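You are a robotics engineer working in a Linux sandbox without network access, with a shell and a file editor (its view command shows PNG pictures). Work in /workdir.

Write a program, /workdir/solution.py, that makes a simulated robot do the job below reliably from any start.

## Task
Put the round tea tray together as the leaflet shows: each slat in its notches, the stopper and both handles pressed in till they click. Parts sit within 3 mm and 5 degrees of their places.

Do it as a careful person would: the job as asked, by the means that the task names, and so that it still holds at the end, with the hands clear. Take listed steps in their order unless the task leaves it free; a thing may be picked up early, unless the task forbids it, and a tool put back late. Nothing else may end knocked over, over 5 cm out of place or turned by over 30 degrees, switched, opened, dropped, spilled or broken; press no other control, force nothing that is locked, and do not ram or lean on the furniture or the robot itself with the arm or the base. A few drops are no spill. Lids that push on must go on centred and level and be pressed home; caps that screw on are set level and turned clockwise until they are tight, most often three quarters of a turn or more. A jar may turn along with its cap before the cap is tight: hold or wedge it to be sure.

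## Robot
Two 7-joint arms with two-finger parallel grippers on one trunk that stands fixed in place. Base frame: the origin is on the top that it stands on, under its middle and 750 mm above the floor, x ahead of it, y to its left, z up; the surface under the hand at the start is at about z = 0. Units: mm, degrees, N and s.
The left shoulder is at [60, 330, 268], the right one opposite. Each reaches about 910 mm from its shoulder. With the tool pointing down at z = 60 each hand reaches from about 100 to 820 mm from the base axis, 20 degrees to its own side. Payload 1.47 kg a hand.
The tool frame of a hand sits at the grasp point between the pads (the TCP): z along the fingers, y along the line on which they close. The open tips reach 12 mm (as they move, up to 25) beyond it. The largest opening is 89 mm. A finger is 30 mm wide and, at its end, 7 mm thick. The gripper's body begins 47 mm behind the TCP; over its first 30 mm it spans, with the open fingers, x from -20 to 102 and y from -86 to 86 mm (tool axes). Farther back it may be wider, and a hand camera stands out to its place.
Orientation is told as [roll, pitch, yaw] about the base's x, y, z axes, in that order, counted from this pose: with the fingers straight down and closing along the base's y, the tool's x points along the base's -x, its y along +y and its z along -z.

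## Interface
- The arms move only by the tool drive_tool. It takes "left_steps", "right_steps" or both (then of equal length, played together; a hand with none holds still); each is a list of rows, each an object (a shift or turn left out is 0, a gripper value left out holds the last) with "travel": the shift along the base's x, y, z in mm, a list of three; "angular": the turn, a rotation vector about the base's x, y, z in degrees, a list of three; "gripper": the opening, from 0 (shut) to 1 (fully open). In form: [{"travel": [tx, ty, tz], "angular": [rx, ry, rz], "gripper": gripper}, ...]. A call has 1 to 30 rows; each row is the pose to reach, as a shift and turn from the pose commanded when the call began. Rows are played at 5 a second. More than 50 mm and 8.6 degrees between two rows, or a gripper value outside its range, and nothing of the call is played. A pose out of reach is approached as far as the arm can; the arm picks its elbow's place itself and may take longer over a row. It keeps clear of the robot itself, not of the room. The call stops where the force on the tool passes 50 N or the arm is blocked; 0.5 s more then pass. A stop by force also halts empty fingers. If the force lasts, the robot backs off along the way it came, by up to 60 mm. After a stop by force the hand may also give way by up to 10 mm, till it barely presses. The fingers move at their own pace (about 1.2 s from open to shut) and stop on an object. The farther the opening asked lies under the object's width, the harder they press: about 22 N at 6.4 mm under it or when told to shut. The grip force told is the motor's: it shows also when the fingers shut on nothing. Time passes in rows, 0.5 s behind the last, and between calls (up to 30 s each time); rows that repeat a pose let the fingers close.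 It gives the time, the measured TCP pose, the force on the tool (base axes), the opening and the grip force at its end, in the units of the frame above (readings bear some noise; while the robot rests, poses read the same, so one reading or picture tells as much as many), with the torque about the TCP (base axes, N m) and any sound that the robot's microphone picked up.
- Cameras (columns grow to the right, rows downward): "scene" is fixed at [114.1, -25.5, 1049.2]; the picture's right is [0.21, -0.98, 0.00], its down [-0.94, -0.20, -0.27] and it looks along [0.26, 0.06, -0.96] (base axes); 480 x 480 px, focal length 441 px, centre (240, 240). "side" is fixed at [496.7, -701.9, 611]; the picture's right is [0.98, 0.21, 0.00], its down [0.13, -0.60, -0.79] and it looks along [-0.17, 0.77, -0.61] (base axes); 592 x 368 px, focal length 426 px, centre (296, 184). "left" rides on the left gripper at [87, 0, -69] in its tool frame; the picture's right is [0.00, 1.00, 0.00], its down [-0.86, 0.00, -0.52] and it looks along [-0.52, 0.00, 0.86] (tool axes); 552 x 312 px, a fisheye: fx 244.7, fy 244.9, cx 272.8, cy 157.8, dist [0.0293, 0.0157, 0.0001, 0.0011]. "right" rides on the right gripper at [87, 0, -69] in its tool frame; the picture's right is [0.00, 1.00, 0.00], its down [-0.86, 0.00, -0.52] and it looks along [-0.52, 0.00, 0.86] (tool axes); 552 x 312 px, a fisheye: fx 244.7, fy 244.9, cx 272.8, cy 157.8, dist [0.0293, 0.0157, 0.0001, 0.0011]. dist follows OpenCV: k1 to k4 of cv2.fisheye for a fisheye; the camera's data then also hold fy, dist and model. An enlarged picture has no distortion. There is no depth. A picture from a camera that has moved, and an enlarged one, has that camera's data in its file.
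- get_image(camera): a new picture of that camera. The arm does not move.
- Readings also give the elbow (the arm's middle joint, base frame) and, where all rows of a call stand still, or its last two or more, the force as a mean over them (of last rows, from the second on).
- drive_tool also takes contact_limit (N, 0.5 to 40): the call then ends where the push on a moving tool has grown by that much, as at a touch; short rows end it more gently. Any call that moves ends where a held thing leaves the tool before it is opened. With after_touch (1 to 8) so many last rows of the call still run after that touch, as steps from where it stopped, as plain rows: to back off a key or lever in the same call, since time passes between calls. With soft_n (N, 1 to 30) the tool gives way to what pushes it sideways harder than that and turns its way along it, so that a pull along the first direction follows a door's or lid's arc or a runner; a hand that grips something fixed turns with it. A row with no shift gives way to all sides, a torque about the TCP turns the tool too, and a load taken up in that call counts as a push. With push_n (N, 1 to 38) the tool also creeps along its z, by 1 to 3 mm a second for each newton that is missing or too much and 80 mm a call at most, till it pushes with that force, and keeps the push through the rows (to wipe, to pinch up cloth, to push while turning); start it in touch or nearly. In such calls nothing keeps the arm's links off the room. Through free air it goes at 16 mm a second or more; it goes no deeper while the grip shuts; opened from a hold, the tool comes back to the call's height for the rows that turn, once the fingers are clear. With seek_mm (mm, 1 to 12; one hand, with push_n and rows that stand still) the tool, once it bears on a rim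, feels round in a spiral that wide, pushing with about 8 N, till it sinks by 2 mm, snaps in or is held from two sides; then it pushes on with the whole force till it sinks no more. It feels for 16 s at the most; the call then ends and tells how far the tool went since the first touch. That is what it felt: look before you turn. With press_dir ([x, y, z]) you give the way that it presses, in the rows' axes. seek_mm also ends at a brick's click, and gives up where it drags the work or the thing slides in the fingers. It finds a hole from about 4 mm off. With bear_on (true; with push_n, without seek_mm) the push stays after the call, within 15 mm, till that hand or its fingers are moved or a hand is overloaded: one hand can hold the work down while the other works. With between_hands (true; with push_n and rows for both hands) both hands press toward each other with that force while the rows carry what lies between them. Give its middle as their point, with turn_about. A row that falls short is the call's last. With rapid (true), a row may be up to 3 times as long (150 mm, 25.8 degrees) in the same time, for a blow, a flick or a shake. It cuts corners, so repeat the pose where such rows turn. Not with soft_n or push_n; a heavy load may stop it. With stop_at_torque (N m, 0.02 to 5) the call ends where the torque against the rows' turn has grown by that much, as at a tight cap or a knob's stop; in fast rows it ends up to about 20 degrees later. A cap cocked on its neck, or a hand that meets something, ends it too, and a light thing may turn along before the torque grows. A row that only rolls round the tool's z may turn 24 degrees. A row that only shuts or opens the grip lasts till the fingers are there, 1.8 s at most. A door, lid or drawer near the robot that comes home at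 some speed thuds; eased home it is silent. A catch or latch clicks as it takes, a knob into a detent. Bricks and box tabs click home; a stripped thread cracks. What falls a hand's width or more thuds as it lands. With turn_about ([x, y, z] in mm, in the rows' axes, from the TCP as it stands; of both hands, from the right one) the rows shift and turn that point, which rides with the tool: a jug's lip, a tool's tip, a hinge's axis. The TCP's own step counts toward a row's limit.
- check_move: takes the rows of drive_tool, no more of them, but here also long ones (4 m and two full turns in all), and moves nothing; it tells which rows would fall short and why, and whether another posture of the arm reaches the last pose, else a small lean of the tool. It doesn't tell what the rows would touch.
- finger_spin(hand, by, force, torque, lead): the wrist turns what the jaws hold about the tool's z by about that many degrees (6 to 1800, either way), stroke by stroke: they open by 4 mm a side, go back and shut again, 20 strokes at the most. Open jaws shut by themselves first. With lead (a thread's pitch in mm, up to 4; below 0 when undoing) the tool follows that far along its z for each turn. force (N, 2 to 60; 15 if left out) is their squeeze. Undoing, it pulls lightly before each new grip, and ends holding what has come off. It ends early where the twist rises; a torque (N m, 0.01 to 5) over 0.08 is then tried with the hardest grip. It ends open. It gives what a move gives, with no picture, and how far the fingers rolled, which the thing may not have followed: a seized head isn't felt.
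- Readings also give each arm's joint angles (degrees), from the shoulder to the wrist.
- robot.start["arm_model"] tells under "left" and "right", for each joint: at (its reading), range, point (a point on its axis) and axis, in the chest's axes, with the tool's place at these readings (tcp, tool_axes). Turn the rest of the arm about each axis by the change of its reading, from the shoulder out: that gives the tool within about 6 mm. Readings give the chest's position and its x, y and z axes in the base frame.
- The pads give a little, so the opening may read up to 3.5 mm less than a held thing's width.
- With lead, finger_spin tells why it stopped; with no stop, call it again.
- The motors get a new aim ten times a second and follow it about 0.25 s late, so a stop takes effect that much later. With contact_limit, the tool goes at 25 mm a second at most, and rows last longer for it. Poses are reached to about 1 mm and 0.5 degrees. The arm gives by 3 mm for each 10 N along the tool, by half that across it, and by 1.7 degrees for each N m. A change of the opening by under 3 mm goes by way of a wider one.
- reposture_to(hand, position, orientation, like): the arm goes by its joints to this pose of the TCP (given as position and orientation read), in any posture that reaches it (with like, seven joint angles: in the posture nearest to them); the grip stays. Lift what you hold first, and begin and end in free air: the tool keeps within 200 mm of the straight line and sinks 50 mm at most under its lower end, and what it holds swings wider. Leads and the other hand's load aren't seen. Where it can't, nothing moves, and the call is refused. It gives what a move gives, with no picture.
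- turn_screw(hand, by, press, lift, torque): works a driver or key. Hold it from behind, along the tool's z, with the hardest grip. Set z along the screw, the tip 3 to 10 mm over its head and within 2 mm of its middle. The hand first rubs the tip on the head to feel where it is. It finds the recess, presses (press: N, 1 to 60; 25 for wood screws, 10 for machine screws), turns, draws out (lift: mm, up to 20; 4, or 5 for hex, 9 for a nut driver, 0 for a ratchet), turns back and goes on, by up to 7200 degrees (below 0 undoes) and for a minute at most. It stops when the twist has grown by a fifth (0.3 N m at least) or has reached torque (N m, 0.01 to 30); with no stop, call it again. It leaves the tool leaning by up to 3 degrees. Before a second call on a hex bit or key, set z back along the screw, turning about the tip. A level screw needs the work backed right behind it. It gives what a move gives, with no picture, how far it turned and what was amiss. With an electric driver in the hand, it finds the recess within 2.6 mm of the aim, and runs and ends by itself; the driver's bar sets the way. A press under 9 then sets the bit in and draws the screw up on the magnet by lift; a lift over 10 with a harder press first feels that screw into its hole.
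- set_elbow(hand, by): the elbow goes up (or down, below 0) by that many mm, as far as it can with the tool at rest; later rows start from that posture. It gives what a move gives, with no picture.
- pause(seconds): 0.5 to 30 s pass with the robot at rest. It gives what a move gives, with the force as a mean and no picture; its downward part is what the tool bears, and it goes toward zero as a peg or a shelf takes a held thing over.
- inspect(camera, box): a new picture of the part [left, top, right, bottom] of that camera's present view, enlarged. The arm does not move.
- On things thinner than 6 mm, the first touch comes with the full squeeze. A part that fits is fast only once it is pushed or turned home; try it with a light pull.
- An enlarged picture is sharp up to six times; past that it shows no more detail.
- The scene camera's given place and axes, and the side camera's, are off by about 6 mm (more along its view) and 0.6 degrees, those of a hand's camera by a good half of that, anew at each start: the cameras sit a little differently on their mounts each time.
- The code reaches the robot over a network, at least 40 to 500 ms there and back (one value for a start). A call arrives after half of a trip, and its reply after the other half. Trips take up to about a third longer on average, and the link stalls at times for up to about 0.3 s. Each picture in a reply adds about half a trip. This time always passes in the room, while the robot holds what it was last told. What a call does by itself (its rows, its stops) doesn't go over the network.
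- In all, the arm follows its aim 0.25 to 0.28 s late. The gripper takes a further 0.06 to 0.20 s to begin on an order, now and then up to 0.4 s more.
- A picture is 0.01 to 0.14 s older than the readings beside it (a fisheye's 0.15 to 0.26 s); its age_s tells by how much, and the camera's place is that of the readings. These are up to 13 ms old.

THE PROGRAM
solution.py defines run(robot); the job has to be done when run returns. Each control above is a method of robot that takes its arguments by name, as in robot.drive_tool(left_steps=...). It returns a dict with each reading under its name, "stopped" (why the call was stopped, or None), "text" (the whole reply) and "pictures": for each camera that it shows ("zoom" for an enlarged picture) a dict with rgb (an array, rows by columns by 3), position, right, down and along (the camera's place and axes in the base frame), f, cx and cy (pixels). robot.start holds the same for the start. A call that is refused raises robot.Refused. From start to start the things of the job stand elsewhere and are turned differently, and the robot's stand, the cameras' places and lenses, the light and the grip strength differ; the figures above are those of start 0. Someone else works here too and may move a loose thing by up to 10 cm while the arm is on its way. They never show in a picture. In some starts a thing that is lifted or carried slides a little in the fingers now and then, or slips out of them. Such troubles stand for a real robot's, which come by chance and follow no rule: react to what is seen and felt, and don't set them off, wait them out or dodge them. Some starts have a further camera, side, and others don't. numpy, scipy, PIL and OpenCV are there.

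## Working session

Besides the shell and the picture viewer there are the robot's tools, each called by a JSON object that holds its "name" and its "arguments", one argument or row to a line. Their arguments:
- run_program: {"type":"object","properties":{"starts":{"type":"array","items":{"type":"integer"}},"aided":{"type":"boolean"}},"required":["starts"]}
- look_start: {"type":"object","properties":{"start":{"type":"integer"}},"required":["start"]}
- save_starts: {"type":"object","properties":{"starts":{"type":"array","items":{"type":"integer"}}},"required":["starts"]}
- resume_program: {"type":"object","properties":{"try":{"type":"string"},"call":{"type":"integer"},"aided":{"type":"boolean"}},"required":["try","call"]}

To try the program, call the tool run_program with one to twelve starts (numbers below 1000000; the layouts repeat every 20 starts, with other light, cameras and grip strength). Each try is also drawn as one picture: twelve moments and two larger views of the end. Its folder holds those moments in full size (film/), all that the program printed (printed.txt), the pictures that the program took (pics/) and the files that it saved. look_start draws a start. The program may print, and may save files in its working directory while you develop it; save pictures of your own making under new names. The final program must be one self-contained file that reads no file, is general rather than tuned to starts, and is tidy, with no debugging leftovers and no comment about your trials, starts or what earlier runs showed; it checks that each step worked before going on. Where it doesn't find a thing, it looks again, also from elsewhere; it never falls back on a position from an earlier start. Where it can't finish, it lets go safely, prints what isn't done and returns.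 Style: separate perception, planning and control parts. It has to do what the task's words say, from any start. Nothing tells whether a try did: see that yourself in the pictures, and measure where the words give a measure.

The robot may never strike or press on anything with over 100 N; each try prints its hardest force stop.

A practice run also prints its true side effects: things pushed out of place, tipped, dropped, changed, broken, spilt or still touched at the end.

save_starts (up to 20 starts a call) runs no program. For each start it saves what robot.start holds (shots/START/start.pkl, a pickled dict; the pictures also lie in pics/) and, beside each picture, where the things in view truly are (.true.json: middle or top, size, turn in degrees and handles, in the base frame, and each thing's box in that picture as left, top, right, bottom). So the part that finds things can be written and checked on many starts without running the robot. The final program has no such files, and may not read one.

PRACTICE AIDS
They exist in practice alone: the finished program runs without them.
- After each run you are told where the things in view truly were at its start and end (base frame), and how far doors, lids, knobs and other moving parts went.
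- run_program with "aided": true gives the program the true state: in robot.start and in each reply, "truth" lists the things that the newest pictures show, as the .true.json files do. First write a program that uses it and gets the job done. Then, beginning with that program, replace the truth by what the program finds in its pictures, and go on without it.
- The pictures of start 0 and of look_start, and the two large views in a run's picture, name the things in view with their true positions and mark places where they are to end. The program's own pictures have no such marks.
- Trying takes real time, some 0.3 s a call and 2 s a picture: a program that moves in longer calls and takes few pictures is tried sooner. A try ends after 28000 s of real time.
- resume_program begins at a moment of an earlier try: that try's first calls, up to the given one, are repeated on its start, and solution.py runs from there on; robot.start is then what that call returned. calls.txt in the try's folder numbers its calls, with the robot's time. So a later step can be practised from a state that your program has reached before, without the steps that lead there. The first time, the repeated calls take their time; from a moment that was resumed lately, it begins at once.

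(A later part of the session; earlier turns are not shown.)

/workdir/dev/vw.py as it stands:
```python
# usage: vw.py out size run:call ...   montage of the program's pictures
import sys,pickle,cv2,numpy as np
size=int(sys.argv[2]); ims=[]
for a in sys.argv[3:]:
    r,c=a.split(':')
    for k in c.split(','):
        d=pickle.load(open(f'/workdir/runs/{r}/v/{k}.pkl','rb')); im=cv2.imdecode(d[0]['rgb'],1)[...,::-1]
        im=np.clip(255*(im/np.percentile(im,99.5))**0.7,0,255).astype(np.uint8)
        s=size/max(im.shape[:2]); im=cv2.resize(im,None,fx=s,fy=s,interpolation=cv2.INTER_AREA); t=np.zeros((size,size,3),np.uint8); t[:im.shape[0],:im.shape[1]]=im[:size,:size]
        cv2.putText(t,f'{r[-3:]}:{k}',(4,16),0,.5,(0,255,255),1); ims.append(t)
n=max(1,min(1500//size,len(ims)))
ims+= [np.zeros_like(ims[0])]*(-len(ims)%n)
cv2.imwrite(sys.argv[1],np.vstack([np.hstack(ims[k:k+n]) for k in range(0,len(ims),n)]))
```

```bash
cd /workdir; cat lg.sh f.sh; cat dev/rv.py; cat dev/hooks.py | head -80
```

```text
#!/bin/bash
# usage: lg.sh run from-line to-line
sed -n "${2:-1},${3:-\$}p" /workdir/runs/$1/log.txt | grep -v "^ *Q \|repos.*g [0-9.]* *$\|inspe" | sed -E 's/array\(\[\], dtype=float64\), //; s/array//g; s/\{.contact_limit.: ([0-9]+)\}/lim\1/; s/ +/ /g; s/(0\.[0-9]{2})[0-9]+/\1/; s/, \x27\x27\)/)/; s/ drive / /; s/ t=[0-9]+//; s/\[ /[/g; s/ \]/]/g; s/ ,/,/g; s/ \[real.*//; s/ g [0-9.]+//; s/measure_/m_/; s/ [0-9.]+s$//; s/\(\[/[/; s/\]\)\)/])/' | cut -c1-190
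#!/bin/bash
# usage: f.sh run pattern nth count  : condensed log from the nth match of pattern
n=$(grep -n "$2" /workdir/runs/$1/log.txt | sed -n "${3:-1}p" | cut -d: -f1)
/workdir/lg.sh $1 $n 99999 | grep -v "^== \(find\|recov\|exam\|pick\|confirm\|line_up\)\|SETBACK \(pick\|line_up\)\|fit in grasp \[[0-9]*\]" | sed -E 's/ from \[.*//' | head -${4:-40}
from env import *
def runview(run,n):
    raw,T,side,err,shields,tool,held=pickle.load(open(f'/workdir/runs/{run}/v/{n}.pkl','rb'))
    h=FakeHand(side); h.camera_error=err
    p=dict(raw); p['rgb']=cv2.imdecode(raw['rgb'],1)
    v=View(p,T,h,[Boxes(l,t) for l,t in shields]); v.rgb=p['rgb']; v.tool=tool; v.held=held; v.n=n; return v
def fits(run):
    out=[]; f=open(f'/workdir/runs/{run}/fits.pkl','rb')
    try:
        while True: out.append(pickle.load(f))
    except EOFError: return out
def dots(v,px,size=500,cols=None):
    im=np.ascontiguousarray(np.clip(255*(v.rgb[...,::-1]/np.percentile(v.rgb,99.5))**0.7,0,255).astype(np.uint8))
    for k,P in enumerate(px):
        for u in P: cv2.circle(im,tuple(int(round(x*8)) for x in u),9,[(0,0,255),(255,0,0),(0,255,0)][k],-1,cv2.LINE_AA,3)
    s=size/max(im.shape[:2]); im=cv2.resize(im,None,fx=s,fy=s,interpolation=cv2.INTER_AREA); t=np.zeros((size,size,3),np.uint8); t[:im.shape[0],:im.shape[1]]=im[:size,:size]
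    cv2.putText(t,str(v.n),(4,16),0,.5,(0,255,255),1); return t
def mont(ims,n=3,fn='/tmp/a.png'):
    ims=list(ims); ims+=[np.zeros_like(ims[0])]*(-len(ims)%n); cv2.imwrite(fn,np.vstack([np.hstack(ims[k:k+n]) for k in range(0,len(ims),n)]))
def state(run,n):
    d=pickle.load(open(f'/workdir/runs/{run}/state_{n}.pkl','rb')); i=int(run.split('start')[1])%20
    S=layout(i)[2]; arms=[Arm(s,S) for s in('right','left')]; b=Bench(arms,[np.array(S[s+'_joint angles']) for s in('right','left')])
    for k,v in d['bench'].items(): setattr(b,k,v)
    by={p.shape.name:p.shape for p in leaflet()}
    b.loose=[Fit(T,by[n],s) for n,T,s in d['loose']]; b.fitted=dict(zip(b.places,d['fitted'])); b.bound(); return b,arms
def full_state(run,n):
    b,arms=state(run,n); log=open(f'/workdir/runs/{run}/log.txt').read()
    ov=[runview(run,int(k)) for k in re.search(r'spot_parts \[([\d, ]+)\]',log).group(1).split(',')]
    b.clutter,b.greys=clutter_map(ov),grey_things(ov); return b,arms
def lastfit(run,name,view):
    return [f for f in fits(run) if f[0]==name and view in f[1]][0]
def why(b,arms,f,place,rolls=(0,),limit=40,widths=None,only=(0,1)):
    P=Planner(b,f)
    for arm in [arms[k] for k in only]:
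        ground=P.ground.plus([column(f.T[:2,3],60,max(f.cloud[:,2].min()-1.5,0))],2); k=0
        for T,grip,o in P._holds(arm,f):
            if o<grip.width+8.9 or (widths and grip.width not in widths) or round(gap(T,f.T@grip.T)[1]) not in rolls: continue
            k+=1
            if k>limit: break
            sp,cl=Space(arm,P.air,o),Space(arm,ground,o)
            hover=backed(T,max((64-apply(T,sp.skin)[:,2].min())/-T[2,2],45)); Q=arm.postures(hover)
            ok=sp.posture(hover,4,then=[T,*P.lifting(T,f)]) is not None
            print(round(arm.shoulder[1]),grip.width,round(grip.cost,1),grip.T[:3,3].round(),'z',T[:3,2].round(2),'x',T[:3,0].round(1),'room %.1f'%cl.hand_room(T),'hover %.0f'%sp.hand_room(hover),len(Q),len(Q) and sp.clearances(Q).min(1).max().round(),ok,
                  ok and ('fits' if grip.fits and P.fits_in(arm,place,grip) else 'pass' if any(P.passings(arm,arms[arm is arms[0]],place,inv(grip.T),grip.width)) else '-'))
import time, pickle, traceback, os
_T0=time.time(); _LOG=open('log.txt','w'); _N=[0]; _VIEWS=[]; _CALLS=[0]
np.set_printoptions(precision=2,suppress=True,linewidth=200)
def log(*a): print(*a,file=_LOG,flush=True)
def _pose(T): return f"{T[:3,3].round(1)} yaw {heading(T[:,0]):.1f} pitch {np.degrees(np.arcsin(T[2,0])):.1f} roll {np.degrees(np.arctan2(T[2,1],T[2,2])):.1f}"
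_call=Link.call
_CPU=[0]
def _logged(self,name,**k):
    _c0=self.readings['clock']; _q0=self.readings.get(str(k.get('hand'))+'_joint angles'); _cpu=time.process_time()-_CPU[0]; _CPU[0]=time.process_time()
    try: r=_call(self,name,**k)
    except Setback as e: log('   REFUSED',name,e,k.get('hand'),np.round(k.get('position',0)),np.round(k.get('like',0)),self.readings['left_joint angles'],self.readings['right_joint angles']); raise
    _CALLS[0]+=1
    s=k.get('hand') or k.get('camera') or ('left' if 'left_steps' in k else 'right'); R=self.readings
    opts={a:b for a,b in k.items() if a not in('left_steps','right_steps','hand','position','orientation','like','camera','press_dir')}
    rows=k.get(s+'_steps'); extra={a:b for a,b in r.items() if not a.startswith(('left','right','chest','stopped in')) and 'times; it' not in a and a not in('pictures','text','truth','clock','stopped')}
    log(f"  #{_CALLS[0]} t={R['clock']:.0f} {name[:5]} {s[0]}",(len(rows),np.round(rows[-1].get('travel',()),1),rows[0].get('gripper','')) if rows else '',opts or '',*(('->',R[s+'_position'],'F',R[s+'_wrist_force'],*(('T',R[s+'_wrist_torque']) if rows and len(rows) in(8,9) and not opts else ()),'o',R[s+'_opening'],'g',R[s+'_gripper_force']) if name!='inspect' else ()),(r.get('stopped') or '').replace('the force on the tool changed by as much as was asked','TOUCH').split('; the commanded')[0].replace('stopped in ','').replace(f'({s} hand)',''),extra or '')
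    if name=='reposture_to':
        dq=np.abs(np.array(R[s+'_joint angles'])-k['like']).max(); took=R['clock']-_c0
        log('      Q',s[0],np.round(_q0).astype(int),np.round(k['like']).astype(int),'dev %.0f'%dq,np.round(R[s+'_joint angles']).astype(int) if dq>8 else '','took %.1f cpu %.1f'%(took,_cpu),'other',np.round(R[('left' if s=='right' else 'right')+'_joint angles']).astype(int))
    if r.get('stopped') and 'as much as was asked' not in r['stopped']: log('      TEXT',' | '.join(l for l in r['text'].split('\n') if not l.startswith(('left_','right_','chest','clock')))[:500])
    return r
Link.call=_logged
_vinit=View.__init__
def _vi(self,picture,T,hand,shields):
    _vinit(self,picture,T,hand,shields); self.rgb=picture['rgb']; self.n=_CALLS[0]
    self.raw=dict(f=picture['f'],cx=picture['cx'],cy=picture['cy'],rgb=cv2.imencode('.png',picture['rgb'])[1])
    os.makedirs('v',exist_ok=True)
    pickle.dump((self.raw,T,hand.side,hand.camera_error,[(s.limits,s.T) for s in shields],hand.T,hand.held and (hand.held.shape.name,hand.held.T,hand.held.width)),open(f'v/{self.n}.pkl','wb'))
View.__init__=_vi
def _fitlog(name):
    f=globals()[name]
    def g(*a,**k):
        t=time.process_time(); r=f(*a,**k)
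        views=[v for x in list(a)+list(k.values()) if isinstance(x,list) for v in x if isinstance(v,View)]
        for x in (r if isinstance(r,list) else [r]):
            log(f' {name}',[v.n for v in views],*((x.shape.name if x.shape else '',_pose(x.T),'s %.2f l %.0f'%(x.support,x.length)) if isinstance(x,Fit) else (x if x is None else _pose(x),)),'%.1fs'%(time.process_time()-t))
            if isinstance(x,Fit) and name!='spot_parts': pickle.dump((name,[v.n for v in views],x.shape and x.shape.name,x.T),_FITS); _FITS.flush()
        return r
    globals()[name]=g
_FITS=open('fits.pkl','wb')
for _n in('measure_tub','measure_part','measure_held','check_held','measure_fitted','spot_parts','spot_tub'): _fitlog(_n)
_fit_part=fit_part
def fit_part(*a,**k):
    r=_fit_part(*a,**k)
    caller=traceback.extract_stack(limit=2)[0].name
    if caller not in('<genexpr>','attempt','best_fit','check_held','<listcomp>'):
        log(' fit in',caller,[v.n for v in a[2]],r.shape.name,_pose(r.T),'s %.2f l %.0f'%(r.support,r.length),'from',_pose(a[1])); pickle.dump((caller,[v.n for v in a[2]],r.shape.name,r.T),_FITS); _FITS.flush()
    return r
def _wrap(cls,name):
    f=getattr(cls,name)
    def g(self,*a,**k):
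        d=[x.side if isinstance(x,Hand) else x.shape.name+str(x.T[:3,3].round(1)) if isinstance(x,(Place,Fit)) else f'T {_pose(x.T)} grip {x.grip and (x.grip.width,x.grip.cost,x.grip.T[:3,3].round(1))}' if isinstance(x,Reach) else _pose(x) if isinstance(x,np.ndarray) and x.shape==(4,4) else '' for x in a]
        log(f'== {name}',*d,f'[real {time.time()-_T0:.0f} cpu {time.process_time():.0f}]')
        if name=='fill': pickle.dump(dict(bench={a:b for a,b in vars(self.bench).items() if a in('tall','margin','tub','side')},loose=[(x.shape.name,x.T,x.support) for x in self.bench.loose],fitted=[T for T in self.bench.fitted.values()],cam=[h.camera_error for h in self.hands]),open(f'state_{_CALLS[0]}.pkl','wb'))
        try: r=f(self,*a,**k)
        except Setback as e: log('   SETBACK',name,type(e).__name__,e); raise
        except Exception: log(traceback.format_exc()); raise
        if name=='examine': log('   held',_pose(a[0].held.T),a[0].held.width)
        return r
    setattr(cls,name,g)
for _n in('prepare','calibrate','find_tub','find_part','pick','grasp','examine','pass_over','line_up','insert','confirm','recover','fill','secure','make_room','work_free','put_down','review','true_up','slide','survey','finish','spot_on_tray','fetch'):
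    if hasattr(Fitter,_n): _wrap(Fitter,_n)
_run=run
def run(robot):
    try: _run(robot)
    except Exception: log(traceback.format_exc()); print(traceback.format_exc()[-600:])
    print('leant:',open('log.txt').read().count('TEXT the'),end=' ')
    print('calls',_CALLS[0],'real %.0f cpu %.0f'%(time.time()-_T0,time.process_time()))
```

```bash
cd /workdir; ./f.sh 036_start944 "INJECT short" 1 90
```

```text
 INJECT short pale slat over [233.2 1.9 98.] yaw 90.9 pitch 0.3 roll 0.1
 #432 l (2, 0.28) -> [233.9, 0.8, 121.8] F [-0.6, 0.6, 0.6] o 25.1 
 TRUE short pale slat [233. 0. 37.] -90.0 23
 #433 l (2, 0.0) -> [233.9, 0.8, 121.8] F [0.6, -0.8, 0.4] o 0.1 
 #434 l (2, 0.0) -> [233.9, 0.8, 121.8] F [0.3, 0.4, -0.4] o 0.1 
== survey
 spot_parts [437, 439, 441, 444, 446, 448] handle [204.4 -362.4 20.2] yaw 126.8 pitch 0.6 roll 1.2 s 0.82 l 226
 spot_parts [437, 439, 441, 444, 446, 448] handle [517.5 -307. 20.8] yaw 39.6 pitch 0.8 roll -0.2 s 0.78 l 267
== spot_on_tray
 m_tub [451, 453, 456] [302. 0.2 0.] yaw -0.1 pitch 0.0 roll -0.0 s 0.74 l 549
 m_tub [451, 453, 456] [302. 0.2 0.] yaw -0.1 pitch 0.0 roll -0.0 s 0.74 l 549
 spot_parts [451, 453, 456] short pale slat [232.6 -2.3 37.9] yaw 90.2 pitch 0.4 roll 80.4 s 0.42 l 237
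 m_part [458, 460] short pale slat [233.2 0.8 38.5] yaw 90.0 pitch 0.9 roll -17.6 s 0.70 l 428
 m_fitted [458, 460] short pale slat [232.9 0.9 38.8] yaw 89.4 pitch 2.1 roll -0.0 s 0.48 l 407
== fetch short pale slat[233.2 0.8 38.5]
 #461 l (2, 0.19) -> [310.1, 329.8, 337.9] F [-0.4, 0.4, -0.1] o 18.1 
 #464 check l (3, [11.8, 23.1, -36.8]) -> [213.2, -23.3, 101.6] F [-0.4, 0.4, 0.7] o 18.1 {'every row is in reach': ''}
== grasp left T [224.8 -1.2 64.8] yaw -80.0 pitch -29.4 roll -159.7 grip (13, 2.25, [-1.6, 0., 27.7]) short pale slat[233.2 0.8 38.5]
 fit in grasp [458, 460, 465] short pale slat [233.1 0.6 37.9] yaw 90.2 pitch 0.6 roll -20.1 s 0.67 l 402
 #466 l (5, [8., 15.7, -25.9]) lim5 -> [222.4, -9.8, 77.0] F [0.0, -0.1, 0.8] o 18.1 
 #467 l (11, [3.7, 7.2, -11.4]) lim3 -> [223.2, -7.1, 71.7] F [0.9, 0.3, 0.5] o 17.7 row 6 : TOUCH 
 #468 l (8, [0.6, 1.1, -1.8]) -> [223.6, -6.3, 70.5] F [0.1, -1.1, 0.1] T [0.0, -0.01, 0.0] o 17.8 
 SETBACK grasp Setback the fingers met something on the way down
 SETBACK fetch Setback the fingers met something on the way down
 #469 l (2, 0.24) -> [223.7, -6.0, 70.5] F [2.0, 0.0, -0.5] o 21.4 
 #470 l (9, [-15.7, -30.8, 49.]) lim8 -> [206.9, -36.2, 118.6] F [-0.2, 0.0, 0.2] o 22.0 
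 #471 l (2, [0., 0., 1.]) lim8 -> [207.4, -35.6, 119.7] F [-0.2, -0.1, -0.5] o 22.0 
 m_part [474, 476] short pale slat [233.1 0.3 38.3] yaw 90.5 pitch 0.9 roll -21.4 s 0.70 l 416
 m_fitted [474, 476] short pale slat [232.5 -0.7 40.9] yaw 91.6 pitch -2.0 roll -0.0 s 0.40 l 408
== fetch short pale slat[233.1 0.3 38.3]
== make_room short pale slat[233.1 0.3 38.3]
== slide short pale slat[233.1 0.3 38.3]
== slide short pale slat[233.1 0.3 38.3]
 #477 l (2, 0.0) -> [231.1, -2.7, 147.0] F [0.4, 0.4, -0.6] o 0.0 
 #479 check l (2, [0., 0., -26.6]) -> [246.0, -53.1, 92.5] F [-0.1, 0.3, 0.0] o 0.0 {'every row is in reach': ''}
 #480 l (3, [0., 0., -11.6]) lim3 -> [246.0, -53.4, 81.7] F [-0.4, 0.2, 0.3] o 0.0 
 #481 l (14, [0., 0., -15.]) lim3 -> [244.9, -53.9, 66.6] F [0.0, -0.4, -0.1] o 0.0 
 #482 l (16, [-0.3, 35., 0.]) lim4 -> [245.2, -17.9, 65.1] F [0.6, 0.1, 0.3] o 0.0 
 TRUE short pale slat [232. 16. 35.] -102.0 60
 #483 l (2, [0., -3., 0.]) -> [245.4, -21.0, 65.1] F [-0.3, 0.9, 0.3] o 0.0 
 #484 l (5, [0., 0., 50.]) -> [245.6, -21.0, 115.4] F [0.0, 0.6, -0.4] o 0.0 
 SETBACK fetch Setback it lay too close to something to be gripped
 m_part [486, 488] None
== spot_on_tray
 m_tub [491, 493, 496] [302.2 0.2 -0.1] yaw -0.1 pitch 0.0 roll -0.0 s 0.73 l 554
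 m_tub [491, 493, 496] [302.2 0.2 -0.1] yaw -0.1 pitch 0.0 roll -0.0 s 0.73 l 554
 spot_parts [491, 493, 496] short pale slat [233.6 16.4 35.4] yaw 78.2 pitch 24.9 roll 83.6 s 0.46 l 346
 m_part [499, 501] short pale slat [233. 16.4 35.3] yaw 79.1 pitch 24.5 roll 96.8 s 0.52 l 323
== fetch short pale slat[233. 16.4 35.3]
 #502 l (2, 0.25) -> [231.3, 12.2, 143.3] F [0.3, 0.0, -0.4] o 22.7 
 #504 check l (3, [-3.7, 8.1, -44.1]) -> [243.7, 28.9, 117.2] F [-0.9, 1.4, -0.3] o 22.7 {'every row is in reach': ''}
== grasp left T [240.1 37. 73.4] yaw -99.1 pitch -9.6 roll 173.7 grip (14, 1.1875, [35.4, 25.9, 0.]) short pale slat[233. 16.4 35.3]
 SETBACK grasp Setback it has moved
 SETBACK fetch Setback it has moved
 m_part [507, 509] short pale slat [232.7 16. 35.3] yaw 78.7 pitch 25.7 roll 98.6 s 0.50 l 329
== fetch short pale slat[232.7 16. 35.3]
 #510 l (2, 0.25) -> [230.3, 11.9, 143.6] F [0.3, -1.1, -0.3] o 22.7 
 #512 check l (3, [-4.8, 9.2, -43.8]) -> [245.6, 26.5, 118.1] F [0.1, -0.1, -0.1] o 22.7 {'every row is in reach': ''}
== grasp left T [240.6 35.6 73.7] yaw 81.0 pitch 10.8 roll -172.1 grip (14, 1.1875, [35.4, 25.9, 0.]) short pale slat[232.7 16. 35.3]
 SETBACK grasp Setback it has moved
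 SETBACK fetch Setback it has moved
 m_part [515, 517] short pale slat [232.8 16. 35.1] yaw 78.7 pitch 25.5 roll 98.3 s 0.48 l 320
== fetch short pale slat[232.8 16. 35.1]
 #518 l (2, 0.25) -> [230.5, 12.1, 143.6] F [0.9, 0.2, 0.6] o 22.7 
 #520 check l (3, [-0.5, 29.7, -33.8]) -> [241.0, 4.8, 106.9] F [0.0, -0.5, -0.8] o 22.7 {'every row is in reach': ''}
== grasp left T [240.4 35.1 73.1] yaw -104.1 pitch -40.3 roll 170.1 grip (14, 1.1875, [34.6, 25.9, 0.]) short pale slat[232.8 16. 35.1]
 SETBACK grasp Setback it has moved
 SETBACK fetch Setback it has moved
 m_part [523, 525] short pale slat [232.9 15.9 35.3] yaw 78.8 pitch 25.3 roll 98.1 s 0.50 l 326
== fetch short pale slat[232.9 15.9 35.3]
 #526 l (2, 0.25) -> [230.7, 12.5, 143.4] F [0.8, -0.1, 0.0] o 22.7 
 #528 check l (3, [-0.4, 29.6, -33.9]) -> [240.5, 5.6, 107.2] F [0.4, -0.1, 0.2] o 22.7 {'every row is in reach': ''}
== grasp left T [240.4 35.1 73.3] yaw 76.0 pitch 40.1 roll -170.4 grip (14, 1.1875, [34.6, 25.9, 0.]) short pale slat[232.9 15.9 35.3]
 SETBACK grasp Setback it has moved
 SETBACK fetch Setback it has moved
 m_part [531, 533] short pale slat [232.9 15.3 36.] yaw 78.1 pitch 27.6 roll 99.5 s 0.49 l 324
== fetch short pale slat[232.9 15.3 36.]
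 #534 l (2, 0.25) -> [230.3, 11.8, 144.2] F [0.3, -0.3, -0.4] o 22.7 
 #536 check l (3, [-5., 10.8, -43.4]) -> [246.2, 22.4, 118.2] F [-0.4, 0.1, -0.2] o 22.7 {'every row is in reach': ''}
== grasp left T [241.1 33.5 75.] yaw -99.4 pitch -12.8 roll 171.4 grip (14, 1.1875, [35.4, 25.9, 0.]) short pale slat[232.9 15.3 36.]
 SETBACK grasp Setback it has moved
 SETBACK fetch Setback it has moved
 m_part [539, 541] short pale slat [232.8 15.7 35.8] yaw 78.7 pitch 25.7 roll 98.1 s 0.47 l 320
== fetch short pale slat[232.8 15.7 35.8]
 #542 l (2, 0.25) -> [230.5, 11.4, 144.1] F [0.2, -0.3, -0.9] o 22.7 
 #544 check l (3, [-4.4, 9.2, -43.8]) -> [244.7, 25.7, 118.2] F [-0.1, -0.3, -0.6] o 22.7 {'every row is in reach': ''}
== grasp left T [240.4 35.4 74.3] yaw 80.8 pitch 10.8 roll -172.6 grip (14, 1.1875, [35.4, 25.9, 0.]) short pale slat[232.8 15.7 35.8]
 SETBACK grasp Setback it has moved
 SETBACK fetch Setback it has moved
 m_part [547, 549] short pale slat [232.8 15.4 35.7] yaw 78.3 pitch 27.1 roll 98.9 s 0.49 l 324
```

```bash
cd /workdir; python dev/vw.py /tmp/a.png 450 036_start944:458,460,499,501,505,521
```

```text
(no output)
```

View /tmp/a.png

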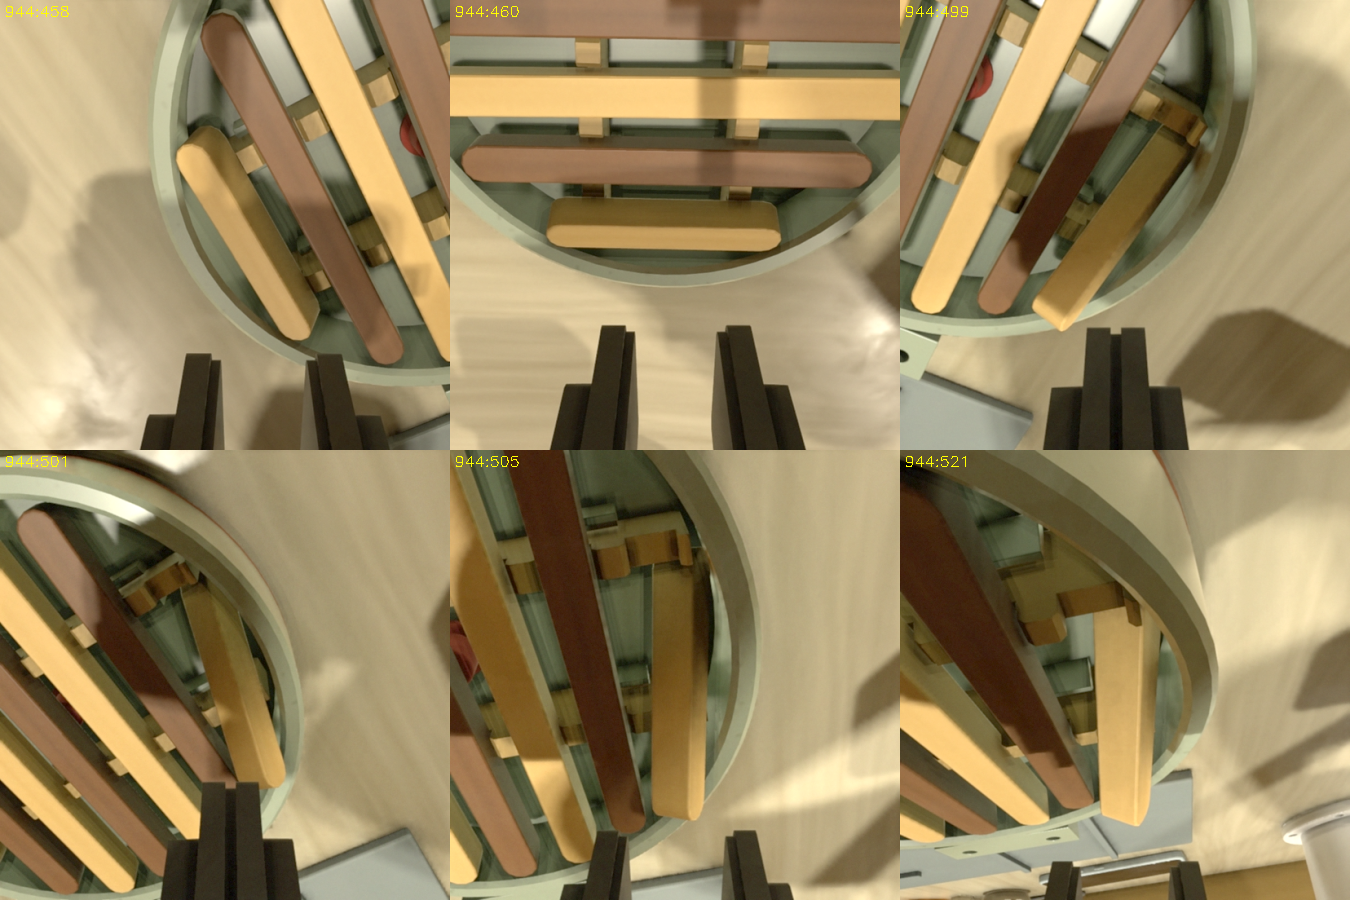

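```bash
cd /workdir; ./f.sh 036_start949 "INJECT handle" 2 32; echo; ./f.sh 036_start956 "INJECT handle" 2 60
```

```text
 INJECT handle transit [295.5 -111.2 323.] yaw 89.9 pitch -0.1 roll 90.0
 #563 r (2, 0.69) -> [300.2, -111.2, 341.4] F [0.4, 0.1, 0.6] o 62.4 {'heard': 'thud'}
 TRUE brass handle [336. -102. 46.] -2.0 138
 #564 r (2, 0.0) -> [300.2, -111.2, 341.4] F [-0.1, -0.2, 0.2] o 0.1 
 #565 r (2, 0.0) -> [300.2, -111.2, 341.4] F [0.2, -1.3, -0.6] o 0.1 
== survey
== spot_on_tray
 m_tub [581, 583, 585] [301.5 -50.3 0.] yaw -0.5 pitch -0.0 roll -0.0 s 0.75 l 359
 m_tub [581, 583, 585] [301.5 -50.3 0.] yaw -0.5 pitch -0.0 roll -0.0 s 0.74 l 359
== survey
== spot_on_tray
 m_tub [599, 601, 603] [301.6 -50.3 0.] yaw -0.4 pitch -0.0 roll -0.0 s 0.74 l 366
 m_tub [599, 601, 603] [301.6 -50.3 0.] yaw -0.4 pitch -0.0 roll -0.0 s 0.74 l 366
== survey
== spot_on_tray
 m_tub [619, 621, 623] [301.6 -50.3 -0.] yaw -0.4 pitch 0.0 roll -0.0 s 0.74 l 364
 m_tub [619, 621, 623] [301.6 -50.3 -0.] yaw -0.4 pitch 0.0 roll -0.0 s 0.74 l 364
 SETBACK find_part Lost it was not found
== survey
== spot_on_tray
 m_tub [639, 641, 643] [301.5 -50.2 -0.] yaw -0.4 pitch 0.0 roll -0.0 s 0.75 l 364
 m_tub [639, 641, 643] [301.5 -50.2 -0.] yaw -0.4 pitch 0.0 roll -0.0 s 0.75 l 364
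== survey
== spot_on_tray
 m_tub [657, 659, 661] [301.6 -50.2 -0.] yaw -0.5 pitch 0.0 roll -0.0 s 0.74 l 366
 m_tub [657, 659, 661] [301.6 -50.2 -0.] yaw -0.5 pitch 0.0 roll -0.0 s 0.74 l 366
== survey
== spot_on_tray
 m_tub [677, 679, 681] [301.6 -50.3 -0.] yaw -0.5 pitch 0.0 roll -0.0 s 0.74 l 359
 m_tub [677, 679, 681] [301.6 -50.3 -0.] yaw -0.5 pitch 0.0 roll -0.0 s 0.74 l 359
 SETBACK find_part Lost it was not found
== survey

 INJECT handle transit [318.2 -67.6 322.4] yaw 89.9 pitch -89.9 roll 90.0
 #585 r (2, 0.25) -> [300.4, -66.6, 360.3] F [-0.2, 0.2, 0.5] o 22.5 {'heard': 'thud'}
 TRUE brass handle [303. -61. 45.] -76.0 100
 #586 r (2, 0.0) -> [300.4, -66.7, 360.1] F [0.3, 0.0, 0.4] o 0.1 
 #587 r (2, 0.0) -> [300.4, -66.7, 360.1] F [-0.7, -0.2, 0.5] o 0.1 
== survey
== spot_on_tray
 m_tub [603, 605, 608] [301.1 -0.8 0.1] yaw -0.1 pitch -0.0 roll 0.0 s 0.78 l 395
 m_tub [603, 605, 608] [301.1 -0.8 0.1] yaw -0.1 pitch -0.0 roll 0.0 s 0.78 l 395
== survey
== spot_on_tray
 m_tub [624, 626, 629] [301.1 -0.7 0.1] yaw -0.1 pitch -0.0 roll 0.0 s 0.79 l 398
 m_tub [624, 626, 629] [301.1 -0.7 0.1] yaw -0.1 pitch -0.0 roll 0.0 s 0.79 l 398
 spot_parts [624, 626, 629] handle [302.1 -61.7 45.7] yaw 2.8 pitch -2.1 roll 102.0 s 0.61 l 181
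 m_part [631, 633] handle [302.5 -61.6 47.1] yaw 3.2 pitch -2.2 roll 102.7 s 0.62 l 233
== fetch handle[302.5 -61.6 47.1]
 #634 r (2, 0.66) -> [300.3, -61.8, 142.8] F [0.5, 0.1, 0.4] o 58.4 
 #636 check r (4, [-2.3, 9.8, -43.9]) -> [306.1, -80.6, 107.6] F [0.0, 0.2, 0.1] o 58.4 {'every row is in reach': ''}
== grasp right T [303.7 -70.5 64.] yaw 92.7 pitch 12.7 roll -177.7 grip (50, 0.0, [0., 18.4, 5.]) handle[302.5 -61.6 47.1]
 fit in grasp [631, 633, 637] handle [302.2 -61.8 46.1] yaw 3.4 pitch -2.9 roll 102.4 s 0.62 l 223
 #638 r (5, [-1.9, 6.5, -31.2]) lim5 -> [303.8, -73.8, 76.1] F [-0.4, -0.5, 0.3] o 58.4 
 #639 r (11, [-0.7, 3., -13.6]) lim3 -> [303.2, -70.9, 65.7] F [-0.3, 0.5, -0.2] o 58.4 row 10 : TOUCH 
 #640 r (8, [-0.1, 0.5, -2.1]) -> [303.6, -70.4, 65.1] F [0.3, 0.4, 2.6] T [-0.02, -0.11, 0.06] o 58.6 
 SETBACK grasp Setback the fingers met something on the way down
 SETBACK fetch Setback the fingers met something on the way down
 #641 r (2, 0.70) -> [303.0, -70.2, 64.4] F [-0.1, 1.3, 2.1] o 61.6 
 #642 r (9, [3., -13.1, 58.5]) lim8 -> [306.0, -82.6, 120.7] F [0.3, 1.2, 0.4] o 61.6 
 #643 r (2, [0., 0., 1.]) lim8 -> [305.8, -82.7, 122.3] F [-0.2, 0.1, -0.2] o 61.6 
 m_part [645, 647] handle [301.9 -61.7 45.3] yaw 3.4 pitch -3.2 roll 102.5 s 0.63 l 197
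== fetch handle[301.9 -61.7 45.3]
== make_room handle[301.9 -61.7 45.3]
== slide handle[301.9 -61.7 45.3]
 #648 r (2, 0.0) -> [301.3, -61.4, 144.2] F [-0.3, 0.6, -0.9] o 0.0 
 #650 check r (2, [0., 0., -20.]) -> [335.1, -91.6, 89.3] F [0.3, -0.3, -0.1] o 0.0 {'every row is in reach': ''}
 #651 r (2, [0., 0., -5.]) lim3 -> [334.9, -91.4, 83.5] F [0.2, -0.7, 0.6] o 0.0 
 #652 r (14, [0., 0., -15.]) lim3 -> [334.3, -91.5, 69.0] F [0.0, -0.4, 0.3] o 0.0 
 #653 r (10, [-14.8, 14.8, 0.]) lim4 -> [320.8, -76.0, 69.8] F [0.8, 0.3, -0.1] o 0.0 
 #654 r (2, [2.1, -2.1, 0.]) -> [323.5, -78.0, 69.5] F [-0.1, 0.2, -0.5] o 0.0 
 #655 r (5, [0., 0., 50.]) -> [322.5, -78.2, 117.5] F [0.3, -0.4, 0.1] o 0.0 
 SETBACK fetch Setback it lay too close to something to be gripped
 m_part [657, 659] None
== spot_on_tray
 m_tub [661, 663, 666] [301.1 -0.7 0.1] yaw -0.1 pitch -0.0 roll 0.0 s 0.79 l 397
 m_tub [661, 663, 666] [301.1 -0.7 0.1] yaw -0.1 pitch -0.0 roll 0.0 s 0.79 l 396
== survey
== spot_on_tray
 m_tub [682, 684, 687] [301.1 -0.6 0.1] yaw -0.1 pitch -0.0 roll 0.0 s 0.78 l 399
 m_tub [682, 684, 687] [301.1 -0.6 0.1] yaw -0.1 pitch -0.0 roll 0.0 s 0.78 l 399
== survey
 spot_parts [689, 691, 693, 696, 698, 700] handle [222.4 -3.5 13.4] yaw -153.6 pitch -85.1 roll -60.2 s 0.41 l 241
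== spot_on_tray
 m_tub [703, 705, 708] [301.1 -0.8 0.1] yaw -0.0 pitch -0.0 roll 0.0 s 0.79 l 392
 m_tub [703, 705, 708] [301.1 -0.8 0.1] yaw -0.0 pitch -0.0 roll 0.0 s 0.79 l 392
 m_part [710, 712] handle [225.9 1. 23.7] yaw -165.1 pitch -65.0 roll 105.4 s 0.47 l 51
== fetch handle[225.9 1. 23.7]
 #713 l (2, 0.17) -> [309.7, 330.3, 338.1] F [-0.9, 0.8, -0.1] o 15.9 
 #716 check l (3, [-4.8, -5.1, -44.5]) -> [241.0, -6.6, 105.3] F [-0.5, 1.1, 0.6] o 15.9 {'every row is in reach': ''}
== grasp left T [236.6 -11.7 61.4] yaw -89.2 pitch 6.5 roll 173.8 grip (11, 3.0, [-37.7, 0., -17.]) handle[225.9 1. 23.7]
 SETBACK grasp Setback it has moved
 SETBACK fetch Setback it has moved
```

```bash
cd /workdir; python dev/vw.py /tmp/a.png 450 036_start949:581,583,585 036_start956:603,633,659; sed -n 60,227p src/20_shapes.py
```

```text
def grips(point, approach, closing, width, cost=0.0, fits=False, leans=(0, 15, -15, 30, -30)):
    """Grips whose finger tips reach down to point, both ways round and leaning about the closing line."""
    found = []
    for sign, lean in itertools.product((1, -1), leans):
        upright = frame_from(y=sign * np.asarray(closing), z=approach)
        R = upright @ rot(lean * Y)
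        low_corner = -np.sign(lean) * HALF_FINGER * R[:, 0]
        aside = low_corner @ upright[:, 0] * (1 - 0.8 * min(abs(lean) / 30, 1))
        tips = np.asarray(point, float) - low_corner + aside * upright[:, 0]
        found.append(Grip(pose(tips - tip_reach(width) * R[:, 2], R), width, cost + (lean / 20) ** 2, fits))
    return found


class Shape:
    """A part as convex pieces about its middle: x along it, z up when it is fitted."""

    def __init__(self, name, finish, pieces, symmetries, holds):
        self.name, self.kind, self.pieces, self.symmetries = name, name.split()[-1], pieces, symmetries
        self.tint, self.shade = finish
        self.long = self.kind in ("slat", "bearer")
        self.corners = np.vstack(pieces)
        self.size = np.ptp(self.corners, axis=0)
        self.grips = sorted(holds, key=lambda grip: grip.cost)
        self.skin = np.vstack([self._skin(piece) for piece in pieces])
        self.outline = self.skin[np.unique(np.floor(self.skin / 5), axis=0, return_index=True)[1]]

    @staticmethod
    def _skin(piece):
        lines = [np.linspace(a, b, int((b - a) / 1.2) + 2) for a, b in zip(piece.min(0), piece.max(0))]
        grid = np.stack(np.meshgrid(*lines), -1).reshape(-1, 3)
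        faces = ConvexHull(piece).equations
        outside = (grid @ faces[:, :3].T + faces[:, 3]).max(1)
        return grid[(outside < 0.1) & (outside > -1.2)]

    def resembles(self, other):
        return other is self or (self.long and other.long)

    def coloured_like(self, other):
        return min(self.shade[1], other.shade[1]) - max(self.shade[0], other.shade[0]) > 0.1

    def lying_at(self, position, turn):
        """The ways in which the part may rest at a place; turn is the heading of a long part."""
        ways = {"slat": [(turn, 0), (turn, 90)],
                "bearer": [(turn, roll) for roll in (0, 90, -90, 180)],
                "handle": [(yaw, roll) for yaw in range(0, 360, 30) for roll in (0, 90, 180) if roll == 90 or yaw < 180],
                "stopper": [(0, 0), (0, 180)] + [(yaw, roll) for yaw in range(0, 360, 45) for roll in (40, 100)]}
        on_end = [rot(yaw * Z) @ rot(90 * Y) for yaw in range(0, 360, 30) if self.kind == "handle"]
        return [pose(position, R) for R in [rot(yaw * Z) @ rot(roll * X) for yaw, roll in ways[self.kind]] + on_end]

    def error(self, A, B):
        """Distance and angle between two poses of the part, allowing for its symmetry."""
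        if self.kind == "stopper":
            return gap(A, B)[0], angle_between(A[:3, 2], B[:3, 2])
        return min((gap(A @ S, B) for S in self.symmetries), key=lambda pair: pair[1])


HALF_TURN = [pose(), spin(180 * Z)]
NOTCH_PITCH = 23.0


def slat(name, finish, length):
    profile = (5.8, -7), (6.5, -6.3), (6.5, 6.3), (5.8, 7)
    pieces = [np.vstack([turned(*profile, x=s * (length / 2 - 6.5)) for s in (1, -1)])]
    holds = []
    for x, s in itertools.product((0, 15, -15, 35, -35, 50, -50, 63, -63), (1, -1)):
        if abs(x) < length / 2 - 5:
            holds += grips((x, 0, -1.5 * s), -s * Z, Y, 13, (x / 20) ** 2, fits=True)
            holds += grips((x, -2 * s, 0), -s * Y, Z, 14, abs(abs(x) - 40) / 8)
    return Shape(name, finish, pieces, HALF_TURN + [spin(180 * X), spin(180 * Y)], holds)


def bearer():
    pieces = [block(-79, 79, -4, 4, -12, 6)]
    for middle in NOTCH_PITCH * np.arange(-3.5, 4):
        a, b = np.clip([middle - 4.6, middle + 4.6], -79, 79)
        top = np.where(np.abs([a, b]) < 79, [a + 1.5, b - 1.5], [a, b])
        pieces.append(np.vstack([block(a, b, -4, 4, 5, 10.5), block(*top, -4, 4, 11, 12)]))
    holds = []
    for x in (0, 15, -15, 28, -28):
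        holds += grips((x, 0, -2), -Z, Y, 8, (x / 20) ** 2, fits=True)
    for x, s in itertools.product((23, -23, 46, -46, 68, -68), (1, -1)):
        holds += grips((x, -2 * s, 0), -s * Y, Z, 24, abs(abs(x) - 46) / 15, leans=(0, 10, -10))
        holds += grips((x, 0, 2 * s), s * Z, Y, 8, abs(abs(x) - 46) / 15)
    return Shape("bearer", PALE, pieces, HALF_TURN, holds)


def handle():
    def section(s, angle):
        out = np.array([s * np.cos(np.radians(angle)), 0, np.sin(np.radians(angle))])
        return np.array([s * 11, 0, 7.5]) + 10 * out + ring(4, 0, 16)[:, :2] @ np.array([out, Y])

    pieces = [np.vstack([section(1, 90), section(-1, 90)])]
    for s in (1, -1):
        pieces += [np.vstack([section(s, a), section(s, a + 22.5)]) for a in np.arange(0, 90, 22.5)]
        pieces += [turned((r, z0), (r, z1), x=21 * s) for r, z0, z1 in ((4, -12, 7.5), (5.5, -14.5, -11.5), (3, -21.5, -14))]
    holds = []
    for s in (1, -1):
        holds += grips((8 * s, 0, 0), -Z, Y, 8, fits=True, leans=(0, 15, -15, 30, -30, 40, -40))
        holds += grips((5 * s, 0, 0), -Z, Y, 8, 0.3, fits=True, leans=(0, 15, -15))
        holds += grips((17 * s, 0, 0), -Z, Y, 8, 2.5, fits=True, leans=(0, 15, -15, 30, -30, 36, -36))
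        holds += grips((24 * s, 0, 0), -Z, Y, 8, 4)
        holds += grips((0, -4 * s, 5), -s * Y, X, 50, leans=(0, 20, -20))
        holds += grips((0, -4 * s, 8), -s * Y, X, 50, 0.5, leans=(0, 10, -10))
        holds += grips((0, -4.5 * s, -14), -s * Y, X, 53, 2, leans=(0, 10, -10))
        holds += grips((0, -3.8 * s, 17.5), -s * Y, Z, 8, 3, leans=(22, -22, 30, -30, 40, -40))
        holds += grips((26 * s, 0, -4), Z, Y, 11, 3) + grips((13 * s, 0, -17), -s * X, Y, 11, 3)
        holds += grips((11 * s, 0, 15), -s * X, Y, 8, 4)
    holds += grips((0, 0, -6), -Z, X, 50, 5, fits=True)
    return Shape("handle", BRASS, pieces, HALF_TURN, holds)


def stopper():
    pieces = [turned((3.8, -11), (4.6, -10.2), (4.6, -4)), turned((9.5, -5), (9.5, -2)), turned((7, -3), (7, 9.5), (5.8, 11))]
    turns = [spin(angle * Z) for angle in range(0, 360, 30)]
    holds = grips((0, 0, -0.5), -Z, Y, 14, fits=True, leans=(0, 15, 22, 30, 37, 44))
    holds += grips((0, 0, 3.5), -Z, Y, 14, 1, fits=True, leans=(0, 20))
    holds += grips((0, 0, -1), Z, Y, 19, leans=(0, 20)) + grips((9, 0, -1), Z, Y, 19, 1.5, leans=(0,))
    holds += grips((0, 0, -6), Z, Y, 9, 1, leans=(0,))
    for grip, swing in itertools.product(grips((-5, 0, -15), -X, Y, 19, leans=(0,)), (0, 9, 16)):
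        holds.append(Grip(swung(grip.T, -3.5 * Z, swing * Y), 19, swing / 20, False))
    holds += grips((-5.5, 0, -3.5), -X, Y, 19, 1, leans=(25, -25, 35, -35, 45, -45))
    holds = [Grip(S @ grip.T, grip.width, grip.cost, grip.fits) for grip in holds for S in turns]
    return Shape("stopper", RED, pieces, turns, holds)


STOPPER, BEARER, HANDLE = stopper(), bearer(), handle()
SLATS = [slat("longest dark slat", DARK, 168), slat("long pale slat", PALE, 161),
         slat("short dark slat", DARK, 138), slat("short pale slat", PALE, 84)]

# The tub's frame: x along the bearers, y from ear to ear, z up from the table.
TUB_RADIUS, TUB_HEIGHT, TUB_FLOOR = 95.0, 42.0, 10.0
BEARER_Y, HOLE_X, HOLE_Y = 26.3, 21.0, 106.1
BOARD_HEIGHT, CLOTH_HEIGHT = 7.5, 17.0


@dataclass(eq=False)
class Place:
    """Where a part belongs in the tub's frame; it enters its seat depth mm above that."""
    shape: Shape
    T: np.ndarray
    depth: float
    clicks: bool = False


def leaflet():
    """The places in the order in which they are filled."""
    places = [Place(STOPPER, pose((0, 0, TUB_FLOOR + 5)), 6, clicks=True)]
    places += [Place(BEARER, pose((0, s * BEARER_Y, TUB_FLOOR + 12)), 12) for s in (1, -1)]
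    for notch in (0, 1, -1, 2, -2, 3, -3):
        places.append(Place(SLATS[abs(notch)], pose((notch * NOTCH_PITCH, 0, TUB_FLOOR + 25), rot(90 * Z)), 6))
    return places + [Place(HANDLE, pose((0, s * HOLE_Y, TUB_HEIGHT + 13.3)), 8, clicks=True) for s in (1, -1)]


def tub_boxes():
    """The tub's outer form, with its ears."""
    body = [(-x, x, -y, y, 0, TUB_HEIGHT) for x, y, _ in ring(TUB_RADIUS + 1, 0, 60)[1:15]]
    return Boxes(body + [(-32, 32, -115, 115, TUB_HEIGHT - 10, TUB_HEIGHT)])


@lru_cache(maxsize=1)
def tub_skin():
    """Points over the tub's floor, rim and ears."""
    x, y = np.mgrid[-96:96:0.7, -116:116:0.7].reshape(2, -1)
    radius = np.hypot(x, y)
    inside = (radius < TUB_RADIUS) | ((np.abs(x) < 32) & (np.abs(y) < 115.2))
    return np.column_stack([x, y, np.where(radius > 88, TUB_HEIGHT, TUB_FLOOR)])[inside]
```

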